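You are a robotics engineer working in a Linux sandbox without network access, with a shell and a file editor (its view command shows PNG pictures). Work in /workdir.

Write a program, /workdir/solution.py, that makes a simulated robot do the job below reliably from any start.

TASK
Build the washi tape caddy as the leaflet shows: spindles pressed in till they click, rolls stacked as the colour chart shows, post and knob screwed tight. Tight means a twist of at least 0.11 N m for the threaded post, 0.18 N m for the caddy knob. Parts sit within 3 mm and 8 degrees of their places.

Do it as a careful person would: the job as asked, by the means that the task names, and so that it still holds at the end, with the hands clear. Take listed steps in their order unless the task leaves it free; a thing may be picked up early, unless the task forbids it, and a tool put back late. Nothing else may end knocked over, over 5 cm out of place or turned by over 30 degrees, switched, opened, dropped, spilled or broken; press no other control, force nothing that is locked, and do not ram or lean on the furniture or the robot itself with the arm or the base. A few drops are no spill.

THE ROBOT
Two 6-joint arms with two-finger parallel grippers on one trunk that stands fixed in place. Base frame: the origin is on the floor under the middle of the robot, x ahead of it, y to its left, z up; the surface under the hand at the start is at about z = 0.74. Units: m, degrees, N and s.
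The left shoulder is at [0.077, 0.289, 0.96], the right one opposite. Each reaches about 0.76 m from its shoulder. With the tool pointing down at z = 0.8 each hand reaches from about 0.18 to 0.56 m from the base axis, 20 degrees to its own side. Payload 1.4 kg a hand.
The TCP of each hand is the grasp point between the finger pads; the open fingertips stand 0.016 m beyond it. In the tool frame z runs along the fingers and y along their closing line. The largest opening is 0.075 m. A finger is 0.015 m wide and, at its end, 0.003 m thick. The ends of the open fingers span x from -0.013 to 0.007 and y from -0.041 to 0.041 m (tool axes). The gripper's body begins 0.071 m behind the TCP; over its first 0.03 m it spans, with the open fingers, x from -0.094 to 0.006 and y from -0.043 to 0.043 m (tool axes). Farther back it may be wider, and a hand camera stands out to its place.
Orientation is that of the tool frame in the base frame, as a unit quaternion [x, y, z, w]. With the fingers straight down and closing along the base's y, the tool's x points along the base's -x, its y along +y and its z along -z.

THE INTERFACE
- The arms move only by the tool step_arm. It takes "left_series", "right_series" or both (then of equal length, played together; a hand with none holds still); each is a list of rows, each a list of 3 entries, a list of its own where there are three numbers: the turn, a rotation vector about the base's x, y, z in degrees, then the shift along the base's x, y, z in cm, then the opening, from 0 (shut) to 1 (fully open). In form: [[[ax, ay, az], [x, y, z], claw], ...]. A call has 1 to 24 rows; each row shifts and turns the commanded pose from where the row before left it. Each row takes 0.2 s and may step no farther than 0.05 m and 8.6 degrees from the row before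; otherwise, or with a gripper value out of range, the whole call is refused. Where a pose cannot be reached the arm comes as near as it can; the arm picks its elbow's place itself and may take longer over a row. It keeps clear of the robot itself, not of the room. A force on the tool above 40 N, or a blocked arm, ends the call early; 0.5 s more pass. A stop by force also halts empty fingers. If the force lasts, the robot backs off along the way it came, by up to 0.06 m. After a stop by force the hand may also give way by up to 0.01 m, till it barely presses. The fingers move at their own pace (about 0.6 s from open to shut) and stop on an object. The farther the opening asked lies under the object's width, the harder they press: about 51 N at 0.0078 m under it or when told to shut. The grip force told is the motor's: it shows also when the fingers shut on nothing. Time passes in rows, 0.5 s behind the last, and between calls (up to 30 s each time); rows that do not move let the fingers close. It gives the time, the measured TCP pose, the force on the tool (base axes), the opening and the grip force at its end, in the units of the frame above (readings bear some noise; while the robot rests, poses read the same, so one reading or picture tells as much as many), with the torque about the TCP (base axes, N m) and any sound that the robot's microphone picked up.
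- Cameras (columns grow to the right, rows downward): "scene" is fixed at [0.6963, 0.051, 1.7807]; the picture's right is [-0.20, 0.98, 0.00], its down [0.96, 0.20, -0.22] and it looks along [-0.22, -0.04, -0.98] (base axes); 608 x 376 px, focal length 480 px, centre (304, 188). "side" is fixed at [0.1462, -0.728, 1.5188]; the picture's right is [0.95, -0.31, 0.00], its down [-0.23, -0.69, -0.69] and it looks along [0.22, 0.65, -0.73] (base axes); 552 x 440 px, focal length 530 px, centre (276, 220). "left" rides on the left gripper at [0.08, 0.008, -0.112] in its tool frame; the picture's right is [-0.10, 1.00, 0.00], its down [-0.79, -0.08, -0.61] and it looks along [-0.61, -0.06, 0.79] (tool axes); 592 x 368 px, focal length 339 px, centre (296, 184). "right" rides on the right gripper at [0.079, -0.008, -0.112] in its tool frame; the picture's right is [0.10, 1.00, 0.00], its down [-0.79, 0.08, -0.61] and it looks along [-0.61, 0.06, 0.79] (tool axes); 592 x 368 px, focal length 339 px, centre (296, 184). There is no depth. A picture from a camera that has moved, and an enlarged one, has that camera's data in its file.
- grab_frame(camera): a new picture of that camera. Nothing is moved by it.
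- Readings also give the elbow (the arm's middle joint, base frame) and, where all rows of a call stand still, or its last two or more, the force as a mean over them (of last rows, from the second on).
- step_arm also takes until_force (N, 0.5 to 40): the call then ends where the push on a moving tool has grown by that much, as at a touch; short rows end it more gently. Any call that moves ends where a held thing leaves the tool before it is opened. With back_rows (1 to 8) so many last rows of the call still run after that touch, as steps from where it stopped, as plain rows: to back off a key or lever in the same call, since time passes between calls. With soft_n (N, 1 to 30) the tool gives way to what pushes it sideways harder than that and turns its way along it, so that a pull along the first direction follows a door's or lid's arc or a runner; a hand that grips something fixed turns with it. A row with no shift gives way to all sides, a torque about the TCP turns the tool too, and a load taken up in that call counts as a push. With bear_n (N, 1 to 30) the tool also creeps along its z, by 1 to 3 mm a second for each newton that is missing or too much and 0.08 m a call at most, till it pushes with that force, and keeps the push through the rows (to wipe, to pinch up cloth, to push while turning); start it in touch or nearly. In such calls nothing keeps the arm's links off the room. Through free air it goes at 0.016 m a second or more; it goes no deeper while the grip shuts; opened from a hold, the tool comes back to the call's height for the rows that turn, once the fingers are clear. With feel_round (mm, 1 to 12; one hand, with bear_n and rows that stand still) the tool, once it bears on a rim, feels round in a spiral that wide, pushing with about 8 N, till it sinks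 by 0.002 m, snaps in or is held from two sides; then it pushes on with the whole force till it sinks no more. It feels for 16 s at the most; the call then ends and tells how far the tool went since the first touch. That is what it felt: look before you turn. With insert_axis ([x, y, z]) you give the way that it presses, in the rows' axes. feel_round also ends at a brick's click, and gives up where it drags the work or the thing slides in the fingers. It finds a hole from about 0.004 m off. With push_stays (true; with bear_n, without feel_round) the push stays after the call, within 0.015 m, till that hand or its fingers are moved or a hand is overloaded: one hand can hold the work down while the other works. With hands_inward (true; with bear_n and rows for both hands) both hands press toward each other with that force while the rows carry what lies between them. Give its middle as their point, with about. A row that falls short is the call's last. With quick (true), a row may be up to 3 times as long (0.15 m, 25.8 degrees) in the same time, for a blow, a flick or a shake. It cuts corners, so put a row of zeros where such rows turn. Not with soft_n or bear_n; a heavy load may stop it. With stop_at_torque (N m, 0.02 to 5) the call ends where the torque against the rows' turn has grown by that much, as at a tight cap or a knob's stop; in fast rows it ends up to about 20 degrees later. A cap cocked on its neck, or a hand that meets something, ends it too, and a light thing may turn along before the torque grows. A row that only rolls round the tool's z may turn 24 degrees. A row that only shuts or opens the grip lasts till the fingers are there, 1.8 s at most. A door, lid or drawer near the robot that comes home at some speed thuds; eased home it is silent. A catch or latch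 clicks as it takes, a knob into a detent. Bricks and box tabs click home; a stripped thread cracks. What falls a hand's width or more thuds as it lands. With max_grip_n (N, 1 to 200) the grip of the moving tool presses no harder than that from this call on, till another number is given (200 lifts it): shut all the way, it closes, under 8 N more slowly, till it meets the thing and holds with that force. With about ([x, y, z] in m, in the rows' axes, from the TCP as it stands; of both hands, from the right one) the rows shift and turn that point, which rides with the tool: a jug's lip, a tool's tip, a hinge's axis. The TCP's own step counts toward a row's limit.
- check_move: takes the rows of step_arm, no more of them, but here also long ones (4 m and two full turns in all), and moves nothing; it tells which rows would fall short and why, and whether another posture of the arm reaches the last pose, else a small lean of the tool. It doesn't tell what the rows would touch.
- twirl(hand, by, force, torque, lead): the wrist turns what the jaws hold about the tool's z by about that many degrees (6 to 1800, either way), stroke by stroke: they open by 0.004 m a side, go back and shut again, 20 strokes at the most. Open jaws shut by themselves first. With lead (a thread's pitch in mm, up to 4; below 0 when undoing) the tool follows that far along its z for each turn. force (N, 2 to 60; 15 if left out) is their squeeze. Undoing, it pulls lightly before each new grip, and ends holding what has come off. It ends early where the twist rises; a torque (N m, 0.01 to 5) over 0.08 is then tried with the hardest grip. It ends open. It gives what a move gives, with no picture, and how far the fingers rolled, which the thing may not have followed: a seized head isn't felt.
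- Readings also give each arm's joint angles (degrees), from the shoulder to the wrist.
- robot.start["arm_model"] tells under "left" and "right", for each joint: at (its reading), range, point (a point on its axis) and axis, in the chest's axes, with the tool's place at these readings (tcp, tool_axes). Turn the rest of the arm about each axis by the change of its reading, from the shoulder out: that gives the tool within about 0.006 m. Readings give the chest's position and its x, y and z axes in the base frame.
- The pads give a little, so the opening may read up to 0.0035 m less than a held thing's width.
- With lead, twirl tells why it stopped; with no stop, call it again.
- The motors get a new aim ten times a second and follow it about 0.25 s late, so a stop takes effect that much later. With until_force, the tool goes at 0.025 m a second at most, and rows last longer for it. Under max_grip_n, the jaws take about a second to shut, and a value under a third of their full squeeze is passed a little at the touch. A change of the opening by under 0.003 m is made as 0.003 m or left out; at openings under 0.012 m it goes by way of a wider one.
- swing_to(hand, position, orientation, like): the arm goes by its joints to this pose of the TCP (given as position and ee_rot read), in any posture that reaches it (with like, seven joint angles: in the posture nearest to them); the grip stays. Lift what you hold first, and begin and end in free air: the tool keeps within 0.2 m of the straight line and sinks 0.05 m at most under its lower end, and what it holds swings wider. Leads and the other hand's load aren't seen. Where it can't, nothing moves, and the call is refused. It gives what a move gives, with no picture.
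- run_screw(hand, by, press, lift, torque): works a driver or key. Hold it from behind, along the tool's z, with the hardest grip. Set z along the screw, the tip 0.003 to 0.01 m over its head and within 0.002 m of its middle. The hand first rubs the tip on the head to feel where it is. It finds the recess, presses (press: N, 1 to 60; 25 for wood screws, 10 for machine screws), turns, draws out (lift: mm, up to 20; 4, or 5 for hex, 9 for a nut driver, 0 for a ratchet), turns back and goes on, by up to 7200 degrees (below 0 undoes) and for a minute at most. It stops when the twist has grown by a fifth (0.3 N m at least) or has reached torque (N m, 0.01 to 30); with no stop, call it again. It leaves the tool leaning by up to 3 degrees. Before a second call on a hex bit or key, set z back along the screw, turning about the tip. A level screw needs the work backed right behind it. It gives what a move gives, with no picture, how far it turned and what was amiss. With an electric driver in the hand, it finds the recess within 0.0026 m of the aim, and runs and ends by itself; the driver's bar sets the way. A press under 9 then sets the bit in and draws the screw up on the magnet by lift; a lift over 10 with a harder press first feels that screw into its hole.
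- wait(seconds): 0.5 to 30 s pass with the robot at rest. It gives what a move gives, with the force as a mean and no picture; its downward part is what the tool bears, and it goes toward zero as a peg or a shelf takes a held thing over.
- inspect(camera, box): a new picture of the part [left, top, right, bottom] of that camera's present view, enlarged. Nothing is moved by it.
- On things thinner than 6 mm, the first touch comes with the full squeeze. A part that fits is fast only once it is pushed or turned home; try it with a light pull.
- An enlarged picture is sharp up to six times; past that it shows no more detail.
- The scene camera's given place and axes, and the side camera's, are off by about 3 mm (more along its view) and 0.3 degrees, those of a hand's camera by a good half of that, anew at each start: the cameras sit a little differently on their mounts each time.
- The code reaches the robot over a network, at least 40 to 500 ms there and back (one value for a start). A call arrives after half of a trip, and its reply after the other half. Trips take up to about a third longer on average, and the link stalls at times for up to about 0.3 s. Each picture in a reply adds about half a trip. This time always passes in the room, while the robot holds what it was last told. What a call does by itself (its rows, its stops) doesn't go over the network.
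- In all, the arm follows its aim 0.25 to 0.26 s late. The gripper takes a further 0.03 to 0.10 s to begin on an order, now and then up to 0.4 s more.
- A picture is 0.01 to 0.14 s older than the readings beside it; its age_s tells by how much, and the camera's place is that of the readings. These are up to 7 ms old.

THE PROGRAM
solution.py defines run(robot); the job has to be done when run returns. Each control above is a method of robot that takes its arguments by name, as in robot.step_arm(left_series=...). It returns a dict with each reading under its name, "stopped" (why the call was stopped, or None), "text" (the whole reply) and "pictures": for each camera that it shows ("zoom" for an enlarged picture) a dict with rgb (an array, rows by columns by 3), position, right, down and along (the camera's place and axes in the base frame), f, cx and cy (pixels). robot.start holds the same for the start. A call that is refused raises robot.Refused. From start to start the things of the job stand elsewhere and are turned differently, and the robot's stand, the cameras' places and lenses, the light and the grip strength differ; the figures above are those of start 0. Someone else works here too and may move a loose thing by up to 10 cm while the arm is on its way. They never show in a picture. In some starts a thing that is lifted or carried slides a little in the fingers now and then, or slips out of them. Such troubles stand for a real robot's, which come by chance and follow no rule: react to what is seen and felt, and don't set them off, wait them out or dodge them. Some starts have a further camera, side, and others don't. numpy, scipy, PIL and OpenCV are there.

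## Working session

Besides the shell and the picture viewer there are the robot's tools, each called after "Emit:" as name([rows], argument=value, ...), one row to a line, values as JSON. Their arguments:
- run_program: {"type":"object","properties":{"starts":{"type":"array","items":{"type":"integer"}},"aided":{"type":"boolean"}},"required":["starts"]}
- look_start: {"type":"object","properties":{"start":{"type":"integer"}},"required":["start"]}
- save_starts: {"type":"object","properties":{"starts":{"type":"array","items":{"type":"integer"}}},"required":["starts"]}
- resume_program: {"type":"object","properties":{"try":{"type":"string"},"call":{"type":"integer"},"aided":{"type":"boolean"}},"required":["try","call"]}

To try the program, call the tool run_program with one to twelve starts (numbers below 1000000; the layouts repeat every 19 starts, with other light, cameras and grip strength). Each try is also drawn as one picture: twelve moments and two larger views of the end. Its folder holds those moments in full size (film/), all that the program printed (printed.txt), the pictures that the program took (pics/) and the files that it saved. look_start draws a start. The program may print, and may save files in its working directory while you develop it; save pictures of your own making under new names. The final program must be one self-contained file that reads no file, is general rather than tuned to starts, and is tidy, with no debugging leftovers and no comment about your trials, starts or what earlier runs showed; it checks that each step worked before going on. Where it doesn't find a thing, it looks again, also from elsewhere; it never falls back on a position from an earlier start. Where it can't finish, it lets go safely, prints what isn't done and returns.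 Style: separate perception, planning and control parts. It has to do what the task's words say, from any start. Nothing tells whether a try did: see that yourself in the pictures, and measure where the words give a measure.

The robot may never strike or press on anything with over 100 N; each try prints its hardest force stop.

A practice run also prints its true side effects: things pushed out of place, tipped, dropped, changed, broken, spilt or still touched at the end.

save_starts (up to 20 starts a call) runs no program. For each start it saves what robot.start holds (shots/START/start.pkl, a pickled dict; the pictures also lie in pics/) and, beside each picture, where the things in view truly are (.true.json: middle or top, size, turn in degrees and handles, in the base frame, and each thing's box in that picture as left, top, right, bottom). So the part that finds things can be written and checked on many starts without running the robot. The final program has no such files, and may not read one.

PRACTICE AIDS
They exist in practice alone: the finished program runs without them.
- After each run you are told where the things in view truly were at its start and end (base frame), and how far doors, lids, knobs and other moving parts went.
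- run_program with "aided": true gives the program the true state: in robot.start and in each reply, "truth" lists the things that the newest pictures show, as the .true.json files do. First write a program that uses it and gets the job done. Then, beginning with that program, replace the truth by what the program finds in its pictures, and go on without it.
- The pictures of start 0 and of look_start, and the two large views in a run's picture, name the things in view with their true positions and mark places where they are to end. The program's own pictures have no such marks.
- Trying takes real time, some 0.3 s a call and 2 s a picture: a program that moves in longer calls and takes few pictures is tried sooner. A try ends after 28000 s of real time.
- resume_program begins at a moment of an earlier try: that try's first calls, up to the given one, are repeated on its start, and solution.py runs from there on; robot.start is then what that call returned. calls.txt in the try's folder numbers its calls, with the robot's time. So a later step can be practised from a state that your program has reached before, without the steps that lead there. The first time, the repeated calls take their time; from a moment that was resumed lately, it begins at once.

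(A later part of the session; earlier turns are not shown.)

```bash
cd /workdir; cat src/70_work.py
```

```text
class Workbench:
    """Both arms and what they know of the table: moves them about and looks at the work."""

    CALIBRATION_VIEWS, SEARCH_VIEWS = 7, 12
    SEEN, CLEAR = 0.4, 0.62

    def __init__(self, robot):
        self.link, self.scene = Link(robot), Scene()
        self.assembly, self.phantoms, self.lost = [], [], []
        self.arms = {hand: Arm(self.link, hand) for hand in HANDS}
        self.planner = Planner(self.scene, {hand: arm.calibration for hand, arm in self.arms.items()})

    def other(self, arm):
        return self.arms[HANDS[arm.hand == HANDS[0]]]

    @property
    def base(self):
        return self.assembly[0]

    def loose(self, step):
        """The parts on the table that would do for a step."""
        return [part for part in self.scene.all(step.shape) if part not in self.assembly and part.colour == step.colour]

    def blockers(self, *but):
        """All that may stand between a camera and the parts that it looks at."""
        return [part for part in self.scene.parts if part not in but and part.shape not in (MAT, CHART)] + self.own_parts()

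    def own_parts(self):
        return [ROBOT_BENCH] + [blocker for arm in self.arms.values() for blocker in (arm.gripper, arm.links)]

    # ---- Getting about

    def travel(self, arm, joints, opening=None):
        """Takes an arm to joint readings, clear of the things on the table."""
        balls = Gripper.balls(round(max(arm.opening, opening or 0), 3))
        if arm.held:
            skin = apply(arm.grip, arm.held.shape.skin(12 * MM))
            balls = np.r_[balls, np.c_[skin, np.zeros(len(skin))]]
        idle = self.other(arm)
        obstacles = self.planner.obstacles(arm.held) + [idle.links, Part(Cluster(Gripper.BULK), idle.pose)]
        route = self.planner.route(arm.hand, arm.joints, joints, balls, obstacles)
        arm.drift, arm.anchored, arm.lag = np.eye(4), False, arm.lag / 2
        arm.asked = arm.asked if opening is None else opening
        arm.follow(route)

    def rest(self, arm, joints):
        if length(joints - arm.joints) > 5 * DEG:
            self.travel(arm, joints)

    def post_lookout(self, arm):
        self.rest(arm, self.planner.lookouts[arm.hand])

    def travel_to(self, arm, pose, opening=None):
        """Takes a hand to a pose, once the other one is out of its way."""
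        self.post_lookout(self.other(arm))
        arm.drift = np.eye(4)
        self.travel(arm, arm.joints_at(pose), opening)

    def park(self):
        for arm in sorted(self.arms.values(), key=lambda arm: abs(arm.pose[1, 3])):
            self.rest(arm, self.planner.parking(arm.hand))

    # ---- Looking over the table

    def survey(self, wanted):
        """Checks the loose parts against the scene camera's view, and searches it for those that are not known."""
        self.park()
        search = Search(self.scene, self.link.scene_views(Search.WORKSPACE), self.own_parts(), phantoms=self.phantoms)
        doubted = search.recheck([part for part in self.scene.parts
                                  if part not in self.assembly and part.shape not in (MAT, CHART)])
        note("doubted", [part.name for part in doubted])
        search.run(wanted)
        Search.restore(self.scene, doubted)
        self.lost += [part for part in doubted if part not in self.scene.parts]
        return search

    def overview(self, arm, joints):
        """A hand's view of the table from a stance, or None. The known parts in it calibrate the arm."""
        calibration = arm.calibration
        try:
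            self.travel(arm, joints)
        except Mishap:
            return None
        picture = self.link.picture(arm.hand)
        read = View.told_pose(picture) @ inverse(calibration.told_camera)
        calibration.see_fingers(picture, arm.opening)
        view = View(picture, arm.pose @ calibration.camera)
        for wide in (False, True)[calibration.doubt(read) > DEG:]:
            camera, fit = locate_camera(self.scene.parts, view, [arm.gripper, ROBOT_BENCH], wide)
            if fit.support > 0.5:
                break
        if fit.support > self.SEEN:
            calibration.learn(read, camera, fit)
            view.pose = camera
        elif calibration.doubt(read) > DEG:
            return None
        return view, Gripper(view.pose @ inverse(calibration.camera), arm.opening)

    def calibrate(self, arm):
        """Learns how the arm truly stands; gives the overviews that it took for that."""
        arm.calibration.see_fingers(self.link.lenses[arm.hand], self.link.robot.start[f"{arm.hand}_grip_width"])
        stances, overviews = list(self.planner.calibration_stances(arm.hand, self.CALIBRATION_VIEWS)), []
        joints = stances[0]
        while stances:
            stances.sort(key=lambda stance: abs(stance - joints).max())
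            joints = stances.pop(0)
            overviews.append(self.overview(arm, joints))
        self.travel(arm, self.planner.parking(arm.hand))
        return [overview for overview in overviews if overview]

    def search_closely(self, wanted):
        """Goes over the table with the hands' cameras till the wanted parts are found; first where they were last."""
        shapes = [shape for shape, *_ in wanted]
        stances = self.planner.search_stances([part.middle for part in self.lost if part.shape in shapes][-2:])
        for _ in range(self.SEARCH_VIEWS):
            if Search.lacks(self.scene, wanted):
                hand, joints = next(stances)
                idle = self.other(self.arms[hand])
                self.rest(idle, self.planner.parking(idle.hand))
                overview = self.overview(self.arms[hand], joints)
                if overview:
                    Search.within_sight(self.scene, *overview, self.phantoms).run(wanted)

    # ---- Looking at the assembly

    def follow_assembly(self, view, shift, spin):
        """Finds the base, which is loose, within a shift and a spin of where it was."""
        centre = self.base.pose[:3, 3]
        fit = seek_edges(self.assembly, [view], centre, spread([0.02, 0.02, 3], [3, 3, 0.05]), 2 * MM,
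                         self.blockers(*self.assembly), shifts_within(shift, 3 * MM, X, Y), turns_within(spin, 4 * DEG, Z, centre))
        note("  follow", fit)
        if fit.support > self.SEEN:
            moved = fit.motion @ self.base.pose
            motion = frame(np.r_[moved[:2, 3], centre[2]], turn(Z * bearing(moved[:3, 0]))) @ inverse(self.base.pose)
            for part in self.assembly:
                part.pose = motion @ part.pose
        return fit.support > self.SEEN

    def find_assembly(self):
        """Looks for the base in the scene camera, with the arms out of the way."""
        self.park()
        for shift in (0.03, 0.12):
            view = View(self.link.picture("scene", None, bounds(self.assembly, shift)))
            if self.follow_assembly(view, shift, 56 * DEG):
                return self.planner.choose_lookouts()
        raise Mishap("the base is not found")

    def anchor(self, arm, view):
        """Corrects an arm's drift, and its view, by the sight of the assembly."""
        centre, doubt = self.base.pose[:3, 3], spread([0.4, 0.4, 1.5], 3)
        blockers = self.blockers(*self.assembly)
        fit = fit_edges(self.assembly, [view], centre, doubt, 7 * MM, blockers)
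        if fit.support < self.CLEAR:
            wide = seek_edges(self.assembly, [view], centre, doubt, 2 * MM, blockers,
                              shifts_within(12 * MM, 3 * MM, X, Y, Z), turns_within(4 * DEG, 4 * DEG, Z, centre))
            fit = max(fit, wide, key=lambda fit: fit.merit)
        note("  anchor", arm.hand, fit)
        arm.anchored = fit.support > self.SEEN
        if arm.anchored:
            arm.drift, view.pose = inverse(fit.motion) @ arm.drift, inverse(fit.motion) @ view.pose
            if arm.held:
                arm.held.pose = arm.pose @ arm.grip
        return arm.anchored

    def watch(self, watcher, parts=(), spin=12 * DEG):
        """The idle hand's view of some parts at the assembly, or None if it doesn't show the base.

        Once the hand is anchored, its views tell how the base moves.
        """
        view = watcher.look(np.r_[bounds([*parts, *self.assembly], 15 * MM)])
        seen = self.follow_assembly(view, 12 * MM, spin) if watcher.anchored else self.anchor(watcher, view)
        return view if seen else None

    def both_views(self, arm, part):
        """The views of a part at the assembly through the other hand's camera and through the hand's own."""
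        side = self.watch(self.other(arm), [part])
        own = arm.look(np.r_[bounds([part], 10 * MM), bounds([self.base], 2 * MM)])
        if not self.anchor(arm, own) and side is None:
            raise Mishap("the base is not where it was")
        return [own] if side is None else [own, side]

    def see_reversed(self, part, views, merit, blockers):
        """Whether the part fits the views better end for end than with a merit; its pose is put right then."""
        for twin in part.lookalikes:
            fit = fit_edges([twin], views, twin.middle, spread(1, 2), 4 * MM, blockers)
            note("  reversed", fit.merit, "against", merit)
            if fit.support > self.SEEN and fit.merit > 1.04 * merit:
                part.pose = fit.motion @ twin.pose
                return True
        return False

    def see_held(self, arm, whole=False):
        """Finds how the held part stands to the assembly; where it shows whole, also which way up it is.

        It may have slid or turned between the pads; that is believed where it fits the pictures much better.
        """
        part, views = arm.held, self.both_views(arm, arm.held)
        axes, pads, blockers = arm.pose[:3, :3], apply(arm.pose, Z * 9 * MM), self.blockers(part)
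        near = fit_edges([part], views, pads, spread((1, 1.5, 1), (2, 1, 2), axes), 3 * MM, blockers)
        wide = seek_edges([part], views, pads, spread((0.5, 1.5, 0.5), (1.5, 0.7, 1.5), axes), MM, blockers,
                          shifts_within(16 * MM, 1.5 * MM, axes[:, 0], axes[:, 2]), turns_within(21 * DEG, 3 * DEG, axes[:, 1], pads))
        marks = bounds([part], 0.0)
        apart = np.linalg.norm(apply(wide.motion, marks) - apply(near.motion, marks), axis=1).max()
        wide.seen = min(wide.seen, near.seen)
        fit = wide if wide.merit > near.merit * np.interp(apart, (3 * MM, 9 * MM), (1, 1.35)) else near
        note("  held", fit, "near" if fit is near else "wide", near.merit, wide.merit, apart / MM)
        seen = part.at(fit.motion @ part.pose)
        if isinstance(part.shape, Turned):
            seen.pose[:3, :3] = turn_onto(part.axis, seen.axis) @ part.pose[:3, :3]
        if not (whole and self.see_reversed(seen, views, fit.merit, blockers)) and fit.support < self.SEEN:
            raise Mishap(f"the {part.name} is not seen in the hand")
        part.pose, arm.grip = seen.pose, inverse(arm.pose) @ seen.pose

    def see_seated(self, part, step, views):
        """How far above its seat a part stands; infinite if it is not seen there."""
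        seat, middle = self.base.pose @ step.seat, step.entries[0] / 2
        yaw = bearing(seat[:3, 0]) if part.shape is PLATE else bearing(part.pose[:3, 0])
        guess = part.at(frame(seat[:3, 3] + Z * middle, turn(Z * yaw)))
        play = {ROLL: 1.5, PLATE: 0.6}.get(part.shape, 0.25)
        shifts = shifts_within(middle + 2 * MM, 0.75 * MM, Z)[:, None] @ shifts_within(play * MM, 1.4 * MM, X, Y)
        fit = seek_edges([guess], views, guess.middle, spread(play, (play, play, 1.5)), 0.8 * MM, self.blockers(part),
                         shifts.reshape(-1, 4, 4))
        note("  seated", fit, (apply(fit.motion, guess.pose[:3, 3]) - seat[:3, 3]) / MM)
        if fit.support < self.SEEN:
            return np.inf
        part.pose = fit.motion @ guess.pose
        return part.pose[2, 3] - seat[2, 3]


class Handling:
    """What the hands do with a part: take it up, bring it to its seat and make it fast."""

    ARM_DOUBT = spread(0.4, 2.5)
    PECKS, PECK_DEPTH, PECK_RISE, DRAG, PIVOT = 10, 5.5 * MM, 3.5 * MM, 10 * MM, 10 * DEG
    TORQUES = {POST: 0.2, KNOB: 0.26}
    STROKES, SWEEP, PROVING_SWEEP, STROKE_PUSH = 80, 104 * DEG, 50 * DEG, 11

    def __init__(self, bench):
        self.bench, self.planner = bench, bench.planner
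        self.handled, self.last_hold = None, None

    # ---- Picking up and setting down

    def approach(self, step, part, transfer, lift):
        """Brings open fingers over a part. The more often the step has failed, the less room they ask for."""
        arm = self.bench.arms[transfer.hand]
        self.handled, self.last_hold = part, (arm.hand, inverse(part.pose) @ transfer.pick)
        if transfer.cost > Planner.WORST_COST * max(len(step.failures), 1):
            raise Mishap(f"no hand can get at the {part.name}")
        opening = GRASPS[part.shape].width + 2 * Planner.PICK_MARGIN
        self.bench.travel_to(arm, self.planner.hover(part, transfer.pick, lift), opening)
        return arm

    def close_on(self, arm, part, pick, lift):
        """Lowers the open fingers round a part and shuts them."""
        arm.move(backed(pick, 0.7 * lift), backed(pick, 0.5 * MM), pace=0.015)
        arm.settle(pick, 1.2 * MM)
        arm.shut(GRASPS[part.shape].squeeze)
        note("shut", arm.opening, arm.told("grasp_force"), dif(arm.pose, pick))
        if not arm.spans(part.shape):
            raise Mishap(f"the fingers did not close on the {part.name}")
        miss = inverse(pick) @ arm.pose
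        arm.held, arm.grip = part, frame(-miss[:3, 3] * [1, 0, 1]) @ inverse(pick) @ part.pose
        return arm

    def regrasp(self, step):
        """Takes hold of a step's part where it stands on its seat."""
        transfer, lift = self.planner.regrip(step.part, step), step.lift + 10 * MM
        arm = self.approach(step, step.part, transfer, lift)
        if not self.bench.anchor(arm, arm.look(bounds(self.bench.assembly, 15 * MM))):
            raise Mishap("the base is not where it was")
        return self.close_on(arm, step.part, transfer.pick, lift)

    def grasp(self, step, part, transfer):
        """Closes a hand on a loose part; None if the part is not quite where the transfer expects it."""
        bench, arm = self.bench, self.approach(step, part, transfer, Planner.PICK_LIFT)
        view, blockers = arm.look(bounds([part], 0.035)), bench.blockers(part)
        doubt = self.ARM_DOUBT + rest_doubt(part, 1.5)
        fit = fit_edges([part], [view], part.middle, doubt, 7 * MM, blockers)
        if fit.support < bench.CLEAR or part.lying:
            spin = 24 * DEG * (part.lying or part.shape is PLATE)
            wide = seek_edges([part], [view], part.middle, doubt, 1.5 * MM, blockers,
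                              shifts_within(24 * MM, 2 * MM, X, Y), turns_within(spin, 4 * DEG, Z, part.middle))
            fit = max(fit, wide, key=lambda fit: fit.merit)
        note("pick", part.name, arm.hand, transfer.cost, fit)
        seen = part.at(fit.motion @ part.pose)
        if part.lying and bench.see_reversed(seen, [view], fit.merit, blockers):
            part.pose = seen.pose
            return None
        if fit.support < bench.SEEN or exposure(seen, view.eye, bench.scene.screens(part)) < 0.4:
            bench.phantoms.append(part.at(part.pose))
            raise Mishap(f"the {part.name} is not where it was")
        if length(fit.pivot - part.middle) > 8 * MM or length(turn_vector(fit.motion[:3, :3])) > 8 * DEG:
            part.pose = seen.pose
            return None
        arm.drift = inverse(fit.motion) @ arm.drift
        return self.close_on(arm, part, transfer.pick, Planner.PICK_LIFT)

    def fetch(self, step):
        """Takes up the handiest part for a step, in a grasp that suits its seat; by way of the mat if need be."""
        choices = self.bench.loose(step)
        if not choices:
            raise Mishap(f"the {step.name} is not found")
        for _ in range(6):
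            part, transfer = self.planner.choose(choices, step)
            arm, choices = self.grasp(step, part, transfer), [part]
            if arm:
                arm.move(backed(arm.pose, Planner.PICK_LIFT), pace=0.02)
                if transfer.stop is None:
                    return arm
                self.set_down(arm, [transfer.stop])
        raise Mishap(f"the {step.name} could not be taken up")

    def set_down(self, arm, stops):
        """Lays the held part on the mat, in the first of some poses that the hand can bring it to."""
        part = arm.held
        landing = self.planner.landing(arm.hand, part, arm.grip, list(stops))
        if landing is None:
            raise Mishap(f"the {part.name} can't be laid down")
        down, stop = landing
        self.bench.travel_to(arm, raised(down, 30 * MM))
        arm.move(raised(down, 12 * MM), pace=0.015)
        arm.bear(raised(down, -2 * MM))
        arm.ease()
        self.let_go(arm, raised(down, Planner.PICK_LIFT), Planner.PICK_MARGIN)
        part.pose, self.handled = stop, None

    def let_go(self, arm, retreat, margin):
        arm.open(GRASPS[arm.held.shape].width + 2 * margin)
        arm.move(retreat, pace=0.02)

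    # ---- Bringing a part to its seat

    def present(self, arm, step):
        """Carries the held part to above its seat; gives the pose on the base at which it is to be let go."""
        bench, part = self.bench, arm.held
        if bench.watch(bench.other(arm)) is None:
            raise Mishap("the base is not where it was")
        limit = Planner.WORST_COST
        for _ in range(3):
            grip = arm.grip
            release, cost = self.planner.release(arm.hand, part, step, grip)
            if cost > limit:
                break
            release, limit = inverse(bench.base.pose) @ release, min(limit, max(cost, Planner.FAIR_COST) + 2)
            bench.travel_to(arm, self.over(step, release, step.lift) @ inverse(grip))
            bench.see_held(arm, whole=True)
            slid = difference(arm.grip, grip)
            if length(slid[:3]) < 5 * DEG and length(slid[3:]) < 7 * MM:
                return release
        raise Mishap(f"the {part.name} sits badly in the hand")

    def over(self, step, release, height):
        """The pose of a part at a height over its seat."""
        return self.bench.base.pose @ raised(release, step.seat[2, 3] + height - release[2, 3])

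    def engage(self, arm, step, release):
        """Sets the held part onto its peg or into its hole.

        It is lowered a little way; where it is stopped short it is rubbed round, or lifted, set right by
        what the cameras show, and tried again. After some misses the tries go round the likeliest place.
        """
        bench, part, grip = self.bench, arm.held, arm.grip
        bench.link.clicked = False
        entries, bias, pecks, home = list(step.entries), np.zeros(3), 0, bench.base.pose[:3, 3]
        for _ in range(self.PECKS + 6):
            seeking = (0, 1, -1)[pecks % 3] * (pecks > 2)
            aside, swing = 1.1 * step.play * heading(pecks * 137 * DEG) * abs(seeking), seeking * step.swing
            above, below = (stepped(self.over(step, release, entries[0] + rise), np.r_[Z * swing, aside - bias])
                            @ inverse(arm.grip) for rise in (self.PECK_RISE, -self.PECK_DEPTH))
            miss = difference(self.over(step, release, entries[0] + self.PECK_RISE), part.pose)
            corner = raised(arm.pose, miss[5]) if miss[5] > 0 else raised(above, -miss[5])
            if length(miss[3:]) > 9 * step.play or length(miss[3:5]) > 3.5 * step.play:
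                note("align", miss / UN)
                arm.move(corner, above, pace=0.012)
                bench.see_held(arm)
                continue
            arm.lead(arm.path(corner, above), 0.01)
            arm.queue()
            arm.bear(below, pace=0.003)
            error, sunk = self.see_entry(arm, step, release, entries[0])
            note("peck", pecks, "before", miss / UN, "after", np.r_[0, 0, 0, error / MM], "aside", aside[:2] / MM, arm.told("wrist_force"))
            if not sunk:
                bias = (bias + error - aside) * [0.5, 0.5, 0]
                pecks += 1
                if part.shape in (SPINDLE, POST) and length(error[:2]) < 3.5 * MM:
                    self.circle(arm, shifted(below, -error * [1, 1, 0]))
                    error, sunk = self.see_entry(arm, step, release, entries[0])
                    note("circled", error / MM, sunk, arm.told("wrist_force"))
            if sunk:
                entries.pop(0)
                if not entries:
                    step.part = part
                    return
            pivoted = length(difference(arm.grip, grip)[:3]) > self.PIVOT
            if pecks == self.PECKS or pivoted or length(bench.base.pose[:3, 3] - home) > self.DRAG:
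                break
        raise Mishap(f"the {part.name} does not go on")

    def see_entry(self, arm, step, release, entry):
        """How far the held part is from an entry, and whether it has sunk past it."""
        self.bench.see_held(arm)
        error = arm.held.pose[:3, 3] - self.over(step, release, entry)[:3, 3]
        return error, error[2] + length(error[:2]) / 2 < -step.bite

    def circle(self, arm, centre):
        """Rubs the held part round on a rim under a light push, so that it slips over it."""
        ring = [shifted(centre, 3 * MM * min(k / 3, 1, (14 - k) / 2) * heading(k * 60 * DEG)) for k in range(1, 15)]
        arm.bear(*ring, pace=0.0045, push=3)

    # ---- Making it fast

    def slide_home(self, arm, step, release):
        """Lowers a roll or the plate as far as the fingers have room, and lets it go."""
        part = arm.held
        down, up = (self.over(step, release, height) @ inverse(arm.grip)
                    for height in (release[2, 3] - step.seat[2, 3] - 0.5 * MM, step.clear + 12 * MM))
        arm.bear(down, pace=0.01)
        note("slid", dif(arm.pose, down), arm.told("wrist_force"))
        if arm.pose[2, 3] > down[2, 3] + 8 * MM:
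            arm.bear(arm.pose)
        self.let_go(arm, up, Planner.PLACE_MARGIN)
        step.fastened = True

    def press_home(self, arm, step, release):
        """Presses a spindle down, harder and harder, till it clicks. One that isn't in its socket is kept in hand."""
        bench, part = self.bench, arm.held
        level = (bench.base.pose @ step.seat)[2, 3]
        home = raised(arm.pose, level - part.pose[2, 3])
        for push in (10, 15, 20, 25, 30):
            if not bench.link.clicked and length(arm.told("wrist_force")) < 31:
                arm.bear(home, push=push, pace=0.012)
                note("press", push, dif(arm.pose, home), arm.told("wrist_force"), arm.told("torque"))
        arm.bear(home, pace=0.02)
        note("eased", dif(arm.pose, home), arm.told("wrist_force"))
        step.fastened = bench.link.clicked
        if not step.fastened:
            bench.see_held(arm)
            if part.pose[2, 3] - level > step.entries[0] - 2 * MM:
                step.part = None
                raise Mishap(f"the {part.name} has missed its socket")
            step.fastened = part.pose[2, 3] - level < 0.7 * MM
        self.let_go(arm, self.planner.way_out(arm.hand, home, 35 * MM), Planner.PICK_MARGIN)
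        if not step.fastened:
            raise Mishap(f"the {part.name} has not clicked")

    def screw_home(self, arm, step, release):
        """Turns the post or the knob stroke by stroke, till the torque stops one stroke and at once the next.

        The base is loose. The hand presses it down so that it doesn't turn along, and each
        stroke draws it back towards where it stood.
        """
        bench, part = self.bench, arm.held
        home, stopped = bench.base.pose[:3, 3], False
        height = part.pose[2, 3] - (bench.base.pose @ step.seat)[2, 3]
        for _ in range(self.STROKES):
            proving = stopped
            poses = self.turn_back(arm, step, height, self.PROVING_SWEEP if proving else self.SWEEP)
            pull = (home - bench.base.pose[:3, 3]).clip(-3 * MM, 3 * MM) * (not proving)
            turned, stopped = self.turn_on(arm, step, shifted(poses, np.linspace(0, 1, len(poses))[:, None] * pull), proving)
            if stopped and proving and turned < 15 * DEG:
                break
            view = bench.watch(bench.other(arm), [part], 56 * DEG)
            if view is None:
                raise Mishap("the base is not where it was")
            seen = bench.see_seated(part, step, [view])
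            height = seen if np.isfinite(seen) else height
        else:
            raise Mishap(f"the {part.name} does not get tight")
        arm.move(self.planner.way_out(arm.hand, arm.pose, 40 * MM), pace=0.02)
        step.fastened = True

    def turn_back(self, arm, step, height, sweep):
        """Takes open fingers back round the part, and gives the poses of the next stroke.

        A hand that still holds the part starts from where it is, so that the thread catches first.
        """
        hold = inverse(arm.grip) if arm.held else self.last_hold[1]
        yaw = bearing(arm.pose[:3, 1]) - bearing(hold[:3, 1])
        step.part.pose = frame(apply(self.bench.base.pose, step.seat[:3, 3]) + Z * height, turn(Z * yaw))
        angles = self.planner.stroke(arm.hand, step.part, hold, 2 * np.pi if arm.held else sweep)
        if len(angles) < 6:
            raise Mishap(f"there is no room to turn the {step.name}")
        if arm.held:
            angles = np.linspace(0, np.clip(angles[-1], -sweep, 0), 20)
        else:
            arm.lead(arm.path(*step.part.pose @ spins(np.linspace(0, angles[0], 12)) @ hold), ease=0.1)
            arm.finish()
        return step.part.pose @ spins(angles) @ hold

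    def turn_on(self, arm, step, poses, slowly):
        """Grips, turns through one stroke and lets go; gives the angle, and whether the torque ended it."""
        grasps, joints, push = GRASPS[step.shape], arm.joints_at(poses), self.STROKE_PUSH
        arm.lead(joints[:1])
        arm.asked = 0.0
        arm.queue()
        arm.lead(joints[:1], 0.015, push)
        arm.finish(max_grip_n=grasps.squeeze)
        if not arm.spans(step.shape):
            raise Mishap(f"the fingers did not close on the {step.name}")
        start = arm.pose
        arm.lead(joints, push=push, ease=0.1, turn_pace=2.5 * DEG if slowly else Arm.TURN_PACE)
        stopped = arm.play(stop_at_torque=self.TORQUES[step.shape])
        turned = wrap(bearing(start[:3, 1]) - bearing(arm.pose[:3, 1]))
        note("turned", turned / DEG, "of", len(poses) * 4, slowly, dif(arm.pose, poses[int(np.argmin([length(difference(pose, arm.pose)[:3]) for pose in poses]))]), arm.opening, arm.told("wrist_force"), arm.told("torque"))
        if stopped and "torque" not in stopped:
            raise Blocked(f"the {arm.hand} arm was stopped: {stopped}")
        arm.lead(arm.wanted[None], 0.02)
        arm.queue()
        arm.open(grasps.width + 2 * Planner.PICK_MARGIN)
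        if arm.pose[2, 3] > poses[0, 2, 3] + 7 * MM:
            raise Mishap(f"the hand has slipped up the {step.name}")
        return turned, bool(stopped)
```

```bash
cd /workdir; cat src/30_fit.py src/80_job.py src/90_run.py
```

```text
# ======================================================================================
# PERCEPTION
# ======================================================================================

class View:
    """A picture with its camera's pose. The camera's axes are right, down and along."""

    HUE_STRESS = 2.5

    def __init__(self, picture, pose=None):
        self.rgb = np.asarray(picture["rgb"])
        self.focal = picture["f"]
        self.centre = np.array([picture["cx"], picture["cy"]])
        self.size = np.array(self.rgb.shape[1::-1])
        self.pose = self.told_pose(picture) if pose is None else pose

    @staticmethod
    def told_pose(picture):
        u, _, v = np.linalg.svd(np.column_stack([picture[k] for k in ("right", "down", "along")]))
        return frame(picture["position"], u @ v)

    @property
    def eye(self):
        return self.pose[:3, 3]

    def local(self, points):
        return (np.asarray(points) - self.eye) @ self.pose[:3, :3]

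    def project(self, points):
        local = self.local(points)
        return self.centre + self.focal * local[..., :2] / np.maximum(local[..., 2:], 1e-3)

    def shows(self, points, border=3):
        pixels = self.project(points)
        inside = ((pixels > border) & (pixels < self.size - border)).all(-1)
        return inside & (self.local(points)[..., 2] > 0.02)

    def slop(self, place):
        """By how much this view may differ from another camera's about a place: most of all in distance."""
        sight = np.r_[0, 0, 0, place - self.eye]
        return spread(0.15, 0.15) + 0.015 ** 2 * np.outer(sight, sight)

    def onto_level(self, points, height):
        """Where the lines of sight through the points meet a level plane."""
        sight = points - self.eye
        return self.eye + sight * (height - self.eye[2]) / np.minimum(sight[..., 2:], -1e-6)

    def tones(self, pixels, blur):
        """The picture at these pixels in logarithms, so that an edge counts the same in light and shade.

        Hue is stressed over brightness: pale wood differs from the mat mostly in hue.
        """
        flat = pixels.reshape(-1, 2)
        low = np.clip(flat.min(0) - 3 * blur - 2, 0, self.size - 2).astype(int)
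        high = np.clip(flat.max(0) + 3 * blur + 2, low + 2, self.size).astype(int)
        cut = self.rgb[low[1]:high[1], low[0]:high[0]].astype(np.float32)
        logs = np.log(sample(cv2.GaussianBlur(cut, (0, 0), blur), pixels - low) + 25)
        return cv2.transform(logs, self.HUE_STRESS * np.eye(3) + (1 - self.HUE_STRESS) / 3)

    def colours(self, points):
        return sample(self.rgb, self.project(points)[None])[0].astype(float)


def sample(image, pixels):
    pixels = (pixels - 0.5).astype(np.float32)
    return cv2.remap(image, pixels[..., 0], pixels[..., 1], cv2.INTER_LINEAR,
                     borderMode=cv2.BORDER_REPLICATE)


def visible_edges(parts, eye, blockers=()):
    """The edge rows of the parts in the world, without those that something hides."""
    found = []
    for part in parts:
        rows = part.shape.edges(apply(inverse(part.pose), eye))
        rows[:, :9] = (rows[:, :9].reshape(-1, 3) @ part.pose[:3, :3].T).reshape(-1, 9)
        rows[:, :3] += part.pose[:3, 3]
        found.append(rows)
    rows = np.concatenate(found)
    for blocker in (*parts, *blockers):
        rows = rows[~blocker.hides(rows[:, :3], eye)]
    return rows


def exposure(part, eye, blockers):
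    """The share of a part's edges that the blockers leave in sight."""
    return len(visible_edges([part], eye, blockers)) / len(visible_edges([part], eye))


def picture_normals(view, rows):
    """Each edge point's pixel, and the direction across the edge to its outer side."""
    pixels = view.project(rows[:, :3])
    along = unit(view.project(rows[:, :3] + 1e-4 * rows[:, 3:6]) - pixels)
    normals = np.c_[along[:, 1], -along[:, 0]]
    outward = view.project(rows[:, :3] + 1e-4 * rows[:, 6:9]) - pixels
    return pixels, normals * np.where((normals * outward).sum(1) < 0, -1, 1)[:, None]


class EdgeSearch:
    """Looks across each expected edge of one view for the edges that are really there."""

    STEPS = 12
    CLEAR_CONTRAST = 0.12

    def __init__(self, view, rows, reach):
        self.view, self.points = view, rows[:, :3]
        pixels, self.normals = picture_normals(view, rows)
        self.scale = view.focal / view.local(self.points)[:, 2]
        self.span = max(reach * float(np.median(self.scale)), 2.5)
        step = self.span / self.STEPS
        blur = max(0.7 * step, 0.8)
        gap = max(int(round(blur / step)), 1)
        offsets = np.arange(-self.STEPS - gap - 1, self.STEPS + gap + 2) * step
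        lines = pixels[:, None] + offsets[None, :, None] * self.normals[:, None]
        sideways = 1.5 * blur * np.c_[-self.normals[:, 1], self.normals[:, 0]][:, None]
        before, centre, after = np.split(view.tones(np.concatenate([lines - sideways, lines, lines + sideways]), blur), 3)
        profile = (before + centre + after) / 3
        change = (profile[:, 2 * gap:] - profile[:, :-2 * gap]) * blur / (gap * step)
        strength = np.linalg.norm(change, axis=2)
        strength *= np.where(change.sum(2) * rows[:, 9:] < 0, 0.3, 1)
        askew = np.linalg.norm(after - before, axis=2)[:, gap + 1:-gap - 1] / 1.5
        low, mid, high = strength[:, :-2], strength[:, 1:-1], strength[:, 2:]
        peak = (mid > low) & (mid >= high)
        fraction = np.where(peak, (high - low) / np.maximum(2 * (2 * mid - low - high), 1e-9), 0)
        self.offsets = offsets[gap + 1:-gap - 1] + fraction * step
        clear = mid ** 2 / (mid ** 2 + self.CLEAR_CONTRAST ** 2 + 2 * askew ** 2)
        self.merits = peak * clear * np.sqrt(mid / (mid.max(1, keepdims=True) + 1e-9))
        self.pixels = pixels

    def match(self, motion, softness):
        """For the points after a motion: how far each is from its best edge, and that edge's merit."""
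        points = apply(motion, self.points)
        moved = ((self.view.project(points) - self.pixels) * self.normals).sum(1)
        misses = self.offsets - moved[:, None]
        width = max(softness * self.span, 0.7)
        merits = self.merits / (1 + (misses / width) ** 2) ** 2
        best = np.arange(len(points)), merits.argmax(1)
        return points, misses[best] / self.scale, merits[best]

    def slopes(self, points, pivot):
        """How each point moves across its edge, per turn about the pivot and per shift."""
        local = self.view.local(points)
        inward = -(self.normals * local[:, :2]).sum(1) / local[:, 2]
        across = np.c_[self.normals, inward] @ self.view.pose[:3, :3].T
        return np.c_[np.cross(points - pivot, across), across]


class Fit:
    """The motion that lays some parts onto their edges in the views, and how well it does."""

    def __init__(self, motion, pivot, covariance, support, seen):
        self.motion, self.pivot, self.covariance = motion, pivot, covariance
        self.support, self.seen = support, seen

    @property
    def merit(self):
        """For choosing between fits: how far the support is from being chance."""
        return (self.support - EdgeMap.CHANCE) * np.sqrt(self.seen)


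def spread(turns, shifts, axes=None):
    """A covariance of turns (degrees) and shifts (MM), about and along the columns of axes."""
    sigma = np.r_[np.broadcast_to(turns, 3) * DEG, np.broadcast_to(shifts, 3) * MM]
    axes = np.kron(np.eye(2), np.eye(3) if axes is None else axes)
    return axes @ np.diag(sigma ** 2) @ axes.T


def fit_edges(parts, views, pivot, doubt, reach, blockers=(), start=None):
    """Moves the parts together till their edges lie on those of the pictures.

    doubt is the covariance of that motion beforehand, reach how far off an edge may be.
    Where the views come from different cameras, each may see the parts a little aside.
    """
    weight, step = np.linalg.inv(doubt), np.zeros(6) if start is None else np.array(start, float)
    eyes = [view.eye.tobytes() for view in views]
    slops, asides = [view.slop(pivot) * (len(set(eyes)) > 1) for view in views], np.zeros((len(views), 6))
    reaches = [reach]
    while reaches[-1] > 0.9 * MM:
        reaches.append(reaches[-1] / 2)
    for reach in reaches:
        searches, sights = {}, {}
        for k, (view, eye) in enumerate(zip(views, eyes)):
            motion = twist(step + asides[k], pivot)
            if eye not in sights:
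                sights[eye] = visible_edges([part.at(motion @ part.pose) for part in parts], view.eye, blockers)
            rows = sights[eye][view.shows(sights[eye][:, :3])]
            if len(rows) > 4:
                searches[k] = EdgeSearch(view, rows, reach), inverse(motion)
        if not searches:
            return Fit(twist(step, pivot), pivot, doubt, 0.0, 0)
        seen = sum(len(search.points) for search, _ in searches.values())
        for softness in (0.6, 0.45, 0.3, 0.3):
            normals, pulls, support = np.zeros((len(views), 6, 6)), np.zeros((len(views), 6)), 0.0
            for k, (search, origin) in searches.items():
                points, misses, merits = search.match(twist(step + asides[k], pivot) @ origin, softness)
                slopes = search.slopes(points, pivot + step[3:])
                noise = (0.08 * MM) ** 2 + (0.35 / search.scale) ** 2 + (0.12 * reach) ** 2
                weighted = slopes.T * merits / noise * min(1, 60 / seen)
                trust = np.linalg.inv(np.eye(6) + weighted @ slopes @ slops[k])
                normals[k], pulls[k] = trust @ weighted @ slopes, trust @ weighted @ (misses + slopes @ asides[k])
                support += np.minimum(2 * merits, 1).sum() / seen
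            covariance = np.linalg.inv(weight + normals.sum(0))
            change = covariance @ (pulls.sum(0) - weight @ step)
            step, asides = step + change, np.einsum("kij,kj->ki", slops, pulls - normals @ change)
    return Fit(twist(step, pivot), pivot + step[3:], covariance, support, seen)


def edge_field(tones, faint):
    """Each pixel's edge as a complex number: near 1 in size if clear, its angle twice the normal's."""
    slope = cv2.Sobel(tones, cv2.CV_32F, 0, 1) / 8 + 1j * cv2.Sobel(tones, cv2.CV_32F, 1, 0) / 8
    return ((slope ** 2).sum(2) / ((abs(slope) ** 2).sum(2) + faint ** 2)).astype(np.complex64)


def thinned(rows, count):
    return rows[np.linspace(0, len(rows) - 1, min(len(rows), count)).astype(int)]


class EdgeMap:
    """The edges of one view at a coarse grain, for trying very many poses of some parts."""

    CHANCE = 0.15

    def __init__(self, view, place, grain, blockers):
        """What the blockers hide of things as far away as place is left out."""
        depth = view.local(place)[2]
        self.view, self.stride = view, max(grain * view.focal / depth, 1.0)
        spots = np.stack(np.meshgrid(*(np.arange(self.stride / 2, side, self.stride) for side in view.size)), -1)
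        coarse = spots[::2, ::2]
        points = apply(view.pose, depth * np.dstack([(coarse - view.centre) / view.focal, np.ones(coarse.shape[:2])]))
        hidden = np.zeros(coarse.shape[:2], bool)
        for blocker in blockers:
            hidden |= blocker.hides(points.reshape(-1, 3), view.eye).reshape(hidden.shape)
        shown = ~np.kron(hidden, np.ones((2, 2), bool))[:len(spots), :spots.shape[1]]
        self.shown = np.pad(shown, 1)
        self.field = np.pad(edge_field(view.tones(spots, 1.1 * self.stride), 0.04) * shown, 1)

    def scores(self, parts, motions):
        """For each of some small motions of the parts, how many of their edge points meet an edge."""
        rows = thinned(visible_edges(parts, self.view.eye), 300)
        _, normals = picture_normals(self.view, rows)
        moves = (inverse(self.view.pose) @ motions).astype(np.float32)
        local = moves[:, :3, :3] @ rows[:, :3].T.astype(np.float32) + moves[:, :3, 3:]
        pixels = self.view.focal * local[:, :2] / np.maximum(local[:, 2:], 1e-3) + self.view.centre[:, None]
        column, row = (np.clip(pixels[:, k] / self.stride + 1, 0, self.field.shape[1 - k] - 1).astype(int) for k in (0, 1))
        weights = ((normals[:, 1] - 1j * normals[:, 0]) ** 2).astype(np.complex64)
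        return (self.field[row, column] @ weights).real - self.CHANCE * self.shown[row, column].sum(1)


def shifts_within(reach, step, *axes):
    """A grid of shifts along some axes, as motions."""
    counts = np.arange(-round(reach / step), round(reach / step) + 1)
    shifts = np.array(list(itertools.product(counts * step, repeat=len(axes)))) @ np.array(axes)
    motions = np.tile(np.eye(4), (len(shifts), 1, 1))
    motions[:, :3, 3] = shifts
    return motions[np.linalg.norm(shifts, axis=1) < reach + step / 2]


def turns_within(reach, step, axis, pivot):
    """Turns about one axis through a pivot, as motions."""
    counts = np.arange(-round(reach / step), round(reach / step) + 1)
    return [twist(np.r_[axis * count * step, 0, 0, 0], pivot) for count in counts]


def seek_edges(parts, views, pivot, doubt, grain, blockers, shifts, turns=(np.eye(4),)):
    """Like fit_edges, for parts that may be off by any of the turns and then any of the shifts."""
    maps = [EdgeMap(view, pivot, grain, blockers) for view in views]
    scores = np.array([sum(edges.scores([part.at(motion @ part.pose) for part in parts], shifts) for edges in maps)
                       for motion in turns])
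    marks = bounds(parts, 0.0)
    places = np.array([shifts[:, :3, :3] @ apply(motion, marks).T + shifts[:, :3, 3:] for motion in turns])
    fits, least = [], scores.max() - 0.4 * abs(scores.max())
    while len(fits) < 3 and scores.max() >= least:
        best = np.unravel_index(scores.argmax(), scores.shape)
        scores[np.linalg.norm(places - places[best], axis=2).max(-1) < 3.5 * grain] = -np.inf
        motion = shifts[best[1]] @ turns[best[0]]
        fit = fit_edges([part.at(motion @ part.pose) for part in parts], views, apply(motion, pivot), doubt,
                        2 * grain, blockers)
        fit.motion = fit.motion @ motion
        fits.append(fit)
    return max(fits, key=lambda fit: fit.merit)


class Job:
    """Goes through the steps of the leaflet, and puts right what goes wrong."""

    ATTEMPTS = 9

    def __init__(self, robot):
        self.bench = Workbench(robot)
        self.hands, self.steps = Handling(self.bench), None
        self.troubles = (Mishap, robot.Refused, ValueError, LookupError)

    def prepare(self):
        """Finds the parts, reads the chart and calibrates the arms."""
        bench, scene = self.bench, self.bench.scene
        chart = None
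        for _ in range(3):
            if chart is None or not scene.all(BASE):
                views = bench.survey(Search.USUAL).views
                chart = read_chart(scene, views, bench.own_parts()) if scene.all(CHART) else None
        if not scene.all(BASE):
            raise Mishap("the base is not found")
        base = scene.the(BASE)
        base.pose = frame(base.pose[:3, 3], turn(Z * wrap(bearing(base.pose[:3, 0]), 120 * DEG)))
        bench.assembly = [base]
        bench.planner.take_stock()
        note("parts", len(scene.parts), chart)
        for arm in bench.arms.values():
            for view, gripper in bench.calibrate(arm):
                if Search.lacks(scene, Search.USUAL):
                    Search.within_sight(scene, view, gripper).run(Search.USUAL)
                if chart is None and scene.all(CHART):
                    chart = read_chart(scene, [view], [gripper])
            note("calibration", len(arm.calibration.sightings), arm.calibration.offsets / DEG, len(scene.parts))
        bench.search_closely(Search.USUAL)
        bench.planner.take_stock()
        if chart is None:
            raise Mishap("the colour chart can't be read")
        self.steps = leaflet_steps(chart)
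        ckpt(self, 0)

    def work(self):
        """Does the steps in their order; after a mishap it puts things right and tries the step again."""
        while self.steps:
            step = self.steps[0]
            for attempt in range(self.ATTEMPTS):
                try:
                    note("STEP", step.name, self.bench.link.reply["time"])
                    if attempt:
                        self.recover(step)
                    self.perform(step)
                    break
                except self.troubles as trouble:
                    note("MISHAP", trouble)
                    print(f"{step.name}: {trouble}")
                    step.failures += [self.hands.last_hold] * (self.hands.last_hold is not None)
            else:
                raise Mishap(f"the {step.name} has failed {self.ATTEMPTS} times")
            self.bench.assembly.append(step.part)
            self.steps.pop(0)
            ckpt(self, len(self.bench.assembly) - 1)

    def withdraw(self):
        """Leaves the hands empty and clear of the table, whatever state the work is in."""
        for _ in range(3):
            with contextlib.suppress(*self.troubles):
                if self.steps:
                    self.empty_hands(self.steps[0])
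                return self.bench.park()

    def perform(self, step):
        """Does a step, or what is left of it, and checks that the part is home."""
        bench, hands = self.bench, self.hands
        if step.part is None:
            arm = hands.fetch(step)
            release = hands.present(arm, step)
            hands.engage(arm, step, release)
        else:
            seat = bench.base.pose @ step.seat
            if step.part.pose[2, 3] - seat[2, 3] < step.tolerance and (step.fastened or not GRASPS[step.shape].push):
                return
            bench.link.clicked = False
            arm = hands.regrasp(step)
            release = inverse(bench.base.pose) @ step.part.pose
            release[:3, 3] = step.seat[:3, 3]
        make_fast = {POST: hands.screw_home, KNOB: hands.screw_home, SPINDLE: hands.press_home}
        make_fast.get(step.shape, hands.slide_home)(arm, step, release)
        step.part.pose = hands.over(step, release, 0)
        if not bench.see_seated(step.part, step, bench.both_views(arm, step.part)) < step.tolerance:
            raise Mishap(f"the {step.name} is not seen to be home")

    def empty_hands(self, step):
        """Lets go of what is on its seat, lays down what else is held, and lifts the hands clear."""
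        bench = self.bench
        for arm in bench.arms.values():
            arm.rows = []
            if arm.held is None or arm.held is step.part or not arm.spans(arm.held.shape):
                if arm.asked == 0:
                    arm.lead(arm.wanted[None])
                    arm.queue()
                    arm.open(min(max(arm.opening, GRASPS[step.shape].width) + 8 * MM, Gripper.FULL_OPENING))
            rise = bench.base.pose[2, 3] + 0.12 - arm.pose[2, 3]
            if arm.held:
                rise = min(rise + 0.03, 25 * MM)
            if rise > 5 * MM:
                with contextlib.suppress(Blocked):
                    arm.move(bench.planner.way_out(arm.hand, arm.pose, rise), pace=0.012)
            if arm.held:
                self.hands.set_down(arm, bench.planner.stops(arm.held))

    def recover(self, step):
        """Frees the hands, and finds out anew where the base and the loose parts are."""
        bench, scene = self.bench, self.bench.scene
        self.empty_hands(step)
        if self.hands.handled in scene.parts and self.hands.handled not in bench.assembly:
            scene.parts.remove(self.hands.handled)
            bench.lost.append(self.hands.handled)
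        bench.find_assembly()
        if step.part and self.on_seat(step):
            return
        search = bench.survey(Search.USUAL)
        wanted = [kind for kind in Search.USUAL + Search.FALLEN if kind[0] is step.shape]
        if self.lacks(step):
            search.run(wanted)
        if self.lacks(step) and not self.on_seat(step):
            bench.search_closely(wanted)
            if self.lacks(step):
                bench.phantoms.clear()

    def lacks(self, step):
        """Whether fewer parts of the step's kind are known than the steps that are left need."""
        needed = [other for other in self.steps if (other.shape, other.colour) == (step.shape, step.colour)]
        return len(self.bench.loose(step)) < len(needed)

    def on_seat(self, step):
        """Looks from both sides whether the step's part stands on its seat, and notes it if so."""
        bench = self.bench
        part = Part(step.shape, bench.base.pose @ step.seat, step.colour)
        for arm in bench.arms.values():
            bench.post_lookout(arm)
        views = [bench.watch(arm, [part.at(raised(part.pose, step.entries[0]))]) for arm in bench.arms.values()]
        views = [view for view in views if view]
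        if views and np.isfinite(bench.see_seated(part, step, views)):
            bench.scene.parts.append(part)
            step.part = self.hands.handled = part
        else:
            step.part, step.fastened = None, False
        return step.part is not None


def run(robot):
    job = Job(robot)
    try:
        job.prepare()
        job.work()
    except job.troubles as trouble:
        print(f"Stopped: {trouble}.")
    job.withdraw()
    if job.steps is None:
        print("Not done: the whole caddy.")
    elif job.steps:
        print("Not done: " + ", ".join(step.name for step in job.steps) + ".")
    else:
        print("The caddy is built.")
```

```bash
cd /workdir; cat src/60_arm.py; cat tmp/wit.py
```

```text
# ======================================================================================
# CONTROL
# ======================================================================================

class Mishap(Exception):
    """Something went otherwise than planned; the step may be tried anew."""


class Blocked(Mishap):
    """An arm was stopped on its way."""


class Link:
    """The robot, and the last thing that it told."""

    def __init__(self, robot):
        self.robot, self.reply, self.lenses = robot, robot.start, robot.start["pictures"]
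        self.clicked = False

    def step_arm(self, **arguments):
        """Plays rows, and tells why they ended early, if they did."""
        try:
            self.reply = self.robot.step_arm(**arguments)
        except self.robot.Refused as refusal:
            return str(refusal)
        self.clicked |= any(sound in str(self.reply.get("heard")) for sound in ("click", "snap"))
        return self.reply["stopped"] or ("out of reach" if "out of reach" in self.reply["text"] else None)

    def picture(self, camera, pose=None, points=None):
        """A new picture; enlarged round the points, if any are given, for a camera at that pose."""
        if points is not None:
            whole = View(self.lenses[camera], pose)
            pixels = whole.project(points).clip(0, whole.size)
            low, high = pixels.min(0), pixels.max(0)
            size = whole.size * max(((high - low) / whole.size).max(), 1 / 6)
            if size[0] < 0.85 * whole.size[0]:
                return self.enlarged(camera, np.clip((low + high - size) / 2, 0, whole.size - size), size)
        return self.robot.grab_frame(camera=camera)["pictures"][camera]

    def enlarged(self, camera, corner, size):
        box = np.r_[corner, corner + size - 1e-6].tolist()
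        return self.robot.inspect(camera=camera, box=box)["pictures"]["zoom"]

    def scene_views(self, region):
        """The scene camera's view of a region of the table, in tiles of about a millimetre a pixel."""
        whole = View(self.lenses["scene"])
        corners = np.array([(x, y, TopView.LEVEL) for x, y in itertools.product(*np.transpose(region))])
        pixels = whole.project(corners).clip(0, whole.size)
        zoom = np.clip(np.ceil(whole.local(corners.mean(0))[2] / whole.focal / (0.9 * MM)), 1, 6)
        size, low, high = whole.size / zoom, pixels.min(0), pixels.max(0)
        counts = np.clip(np.ceil((high - low) / size - 0.1), 1, zoom).astype(int)
        first = np.clip(np.round((low + high - counts * size) / 2 * zoom) / zoom, 0, whole.size - counts * size)
        return [View(self.enlarged("scene", first + size * index, size)) for index in np.ndindex(*counts)]


class Arm:
    """Moves one arm by true poses.

    drift is the error that its calibration leaves where it now is. The joints are soft: to stand
    at the readings that are wanted they aim beyond them by lag, and farther still to press.
    While it holds a part, grip is that part's pose in the tool's frame.
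    """

    PACE, TURN_PACE, MOST_ROWS, LEAST_ELBOW, TOUCH = 0.045, 8.2 * DEG, 24, 27 * DEG, 6.5

    def __init__(self, link, hand):
        self.link, self.hand = link, hand
        shoulder = link.reply["arm_model"][hand]["point"][0]
        self.linkage = Linkage(np.array(link.reply["chest position"]) + [*shoulder[:2], 0])
        self.calibration = Calibration(self.linkage, inverse(self.read) @ View.told_pose(link.lenses[hand]))
        self.drift, self.anchored = np.eye(4), False
        self.wanted, self.aim, self.lag = self.joints, self.joints, np.zeros(6)
        self.rows, self.asked = [], self.opening
        self.held, self.grip = None, None

    def told(self, name):
        return self.link.reply[f"{self.hand}_{name}"]

    @property
    def read(self):
        return frame(self.told("position"), Rotation.from_quat(self.told("ee_rot")).as_matrix())

    @property
    def joints(self):
        return self.linkage.joints(self.read)

    @property
    def pose(self):
        return self.drift @ self.calibration.true(self.read)

    @property
    def opening(self):
        return self.told("grip_width")

    @property
    def touching(self):
        return self.told("wrist_force")[2] > self.TOUCH

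    @property
    def gripper(self):
        return Gripper(self.pose, self.opening)

    @property
    def links(self):
        return Part(Cluster(self.calibration.links(self.joints)), np.eye(4))

    def spans(self, shape):
        """Whether the fingers stand as they do round that shape."""
        return -4.5 * MM < self.opening - GRASPS[shape].width < 2 * MM

    def joints_at(self, poses):
        """The joint readings for some poses; short of them where the elbow would be all but straight."""
        joints = self.calibration.joints(inverse(self.drift) @ poses)
        return joints + np.maximum(self.LEAST_ELBOW - joints[..., 2:3], 0) * [0, -0.49, 1, -0.51, 0, 0]

    def look(self, points=None):
        """A view through the hand's camera, enlarged round the points."""
        picture = self.link.picture(self.hand, self.pose @ self.calibration.camera, points)
        return View(picture, self.pose @ self.calibration.camera)

    def path(self, *goals):
        """Joint readings that go straight from pose to pose."""
        poses = [self.drift @ self.calibration.true(self.linkage.tool(self.wanted))]
        for goal in goals:
            step, last = difference(goal, poses[-1]), poses[-1]
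            poses += [stepped(last, share * step) for share in np.linspace(0.2, 1, 5)]
        return self.joints_at(np.array(poses))

    def queue(self, step=np.zeros(6)):
        """Adds a row to those that will be played next; with no step it is a pause."""
        claw = float(np.clip(self.asked / Gripper.FULL_OPENING, 0, 1))
        self.rows.append([(step[:3] / DEG).tolist(), (step[3:] * 100).tolist(), claw])

    def lead(self, joints, pace=PACE, push=0.0, ease=0.25, turn_pace=TURN_PACE):
        """Queues rows along a path of joint readings, slower at its ends, that press down with push (N)."""
        aims = joints + self.lag + self.linkage.wind_up(joints, push)
        aims[:, 3:] = aims[:, 3:].clip(Linkage.LOWEST[3:] + 0.3 * DEG, Linkage.HIGHEST[3:] - 0.3 * DEG)
        aims = np.r_[[self.aim], aims]
        poses = self.linkage.tool(aims)
        turns = Rotation.from_matrix(poses[1:, :3, :3] @ np.swapaxes(poses[:-1, :3, :3], 1, 2)).magnitude()
        shifts = np.linalg.norm(np.diff(poses[:, :3, 3], axis=0), axis=1)
        effort = np.r_[0, np.cumsum(np.maximum(shifts / pace, turns / turn_pace) + 1e-9)]
        share = np.linspace(0, 1, 2 + int((1 + ease) * effort[-1]))
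        share -= ease * np.sin(2 * np.pi * share) / (2 * np.pi)
        poses = self.linkage.tool(np.transpose([np.interp(share * effort[-1], effort, joint) for joint in aims.T]))
        for last, pose in zip(poses, poses[1:]):
            self.queue(difference(pose, last))
        self.wanted, self.aim = joints[-1], aims[-1]

    def play(self, **options):
        """Plays the queued rows, and tells why they ended early, if they did."""
        rows, self.rows, stopped = self.rows, [], None
        while rows and not stopped:
            stopped = self.link.step_arm(**{f"{self.hand}_series": rows[:self.MOST_ROWS]}, **options)
            rows = rows[self.MOST_ROWS:]
        if stopped:
            self.wanted = self.aim = self.joints
        if self.held:
            self.held.pose = self.pose @ self.grip
        return stopped

    def finish(self, **options):
        """Plays the queued rows to their end."""
        self.queue()
        stopped = self.play(**options)
        if self.held and (not self.spans(self.held.shape) or "left the tool" in str(stopped)):
            raise Mishap(f"the {self.held.name} has slipped out")
        if stopped:
            raise Blocked(f"the {self.hand} arm was stopped: {stopped}")

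    def follow(self, joints, pace=PACE):
        """Goes along a path of joint readings that ends in free air; where it is blocked it goes a little way back."""
        self.lead(joints, pace)
        try:
            self.finish()
        except Blocked:
            reached = np.linalg.norm(joints - self.joints, axis=1).argmin()
            self.lead(joints[max(reached - len(joints) // 5, 0):reached + 1][::-1], pace)
            self.play()
            raise
        if not self.touching:
            self.wanted, self.lag = self.joints, self.aim - self.joints

    def move(self, *goals, pace=PACE):
        """Goes straight from pose to pose, and ends in free air."""
        self.follow(self.path(*goals), pace)

    def bear(self, *goals, pace=0.008, push=0.0):
        """Goes straight from pose to pose, and may end in touch."""
        self.lead(self.path(*goals), pace, push)
        self.finish()

    def settle(self, goal, tolerance):
        """Makes up what the soft joints leave a move short of its goal, unless the fingertips are down already."""
        for _ in range(3):
            miss = difference(goal, self.pose)
            if miss[5] < -8 * MM:
                raise Mishap(f"the {self.hand} hand has met something")
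            if self.touching or max(length(miss[3:]), 0.05 * length(miss[:3])) < tolerance:
                break
            self.move(stepped(self.pose, 0.8 * miss))
        self.ease()

    def ease(self):
        """Rises till the hand no longer presses on what is under it."""
        for _ in range(3):
            if self.touching:
                self.bear(raised(self.pose, 0.8 * MM))

    def open(self, width):
        self.asked, self.held = width, None
        self.queue()
        self.play()

    def shut(self, squeeze):
        self.asked = 0.0
        self.queue()
        self.finish(max_grip_n=squeeze)


"""wit.py run... : replays, and pickles the inputs of each see_held (state before + the two pictures) """
import sys; sys.path.insert(0,'/workdir'); sys.path.insert(0,'/workdir/tmp')
from dumpseek import *
Refused=Replay.Refused
for run in sys.argv[1:]:
    folder='runs/'+run; G=program_of(folder); np.set_printoptions(precision=2,suppress=True,linewidth=200)
    W=G['Workbench']; bv=W.both_views; sh=W.see_held; last={}; out=open(f'/workdir/tmp/wit_{run}.txt','w'); states=[]
    import io
    def both(B,arm,part): last['v']=bv(B,arm,part); return last['v']
    def held(B,arm,whole=False):
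        buf=io.BytesIO(); reply=B.link.reply; lenses=B.link.lenses
        strip=lambda d:{k:dict(p,rgb=np.zeros((1,1,3),np.uint8) if False else p['rgb']) for k,p in d.items()}
        B.link.lenses=None; B.link.reply=dict(reply,pictures={}); G['Pk'](buf).dump((G['REC'].n,(B,arm,whole))); B.link.reply,B.link.lenses=reply,lenses
        try: sh(B,arm,whole)
        finally:
            p=arm.held; s=[G['fit_edges']([p],[v],p.middle,G['spread'](.3,.4),.001,B.blockers(p)) for v in last['v']]
            states.append((G['REC'].n,p.name,buf.getvalue(),p.pose.copy(),[(f.support,f.seen) for f in s]))
    W.both_views=both; W.see_held=held
    R=Replay(folder); G['REC']=G['Rec'](R); J=G['load'](folder+'/ck_0.pkl'); R.k=G['REC'].n
    try: J.work()
    except End as e: print(run,e)
    except Exception as e: print(run,'exc',e)
    pickle.dump(states,open(f'/workdir/tmp/wit_{run}.pkl','wb')); os.remove(f'/workdir/tmp/wit_{run}.txt')
    print(run,len(states),[(n,name,[(round(a,2),b) for a,b in s]) for n,name,_,_,s in states if min(a for a,b in s)<.45],flush=True)
```

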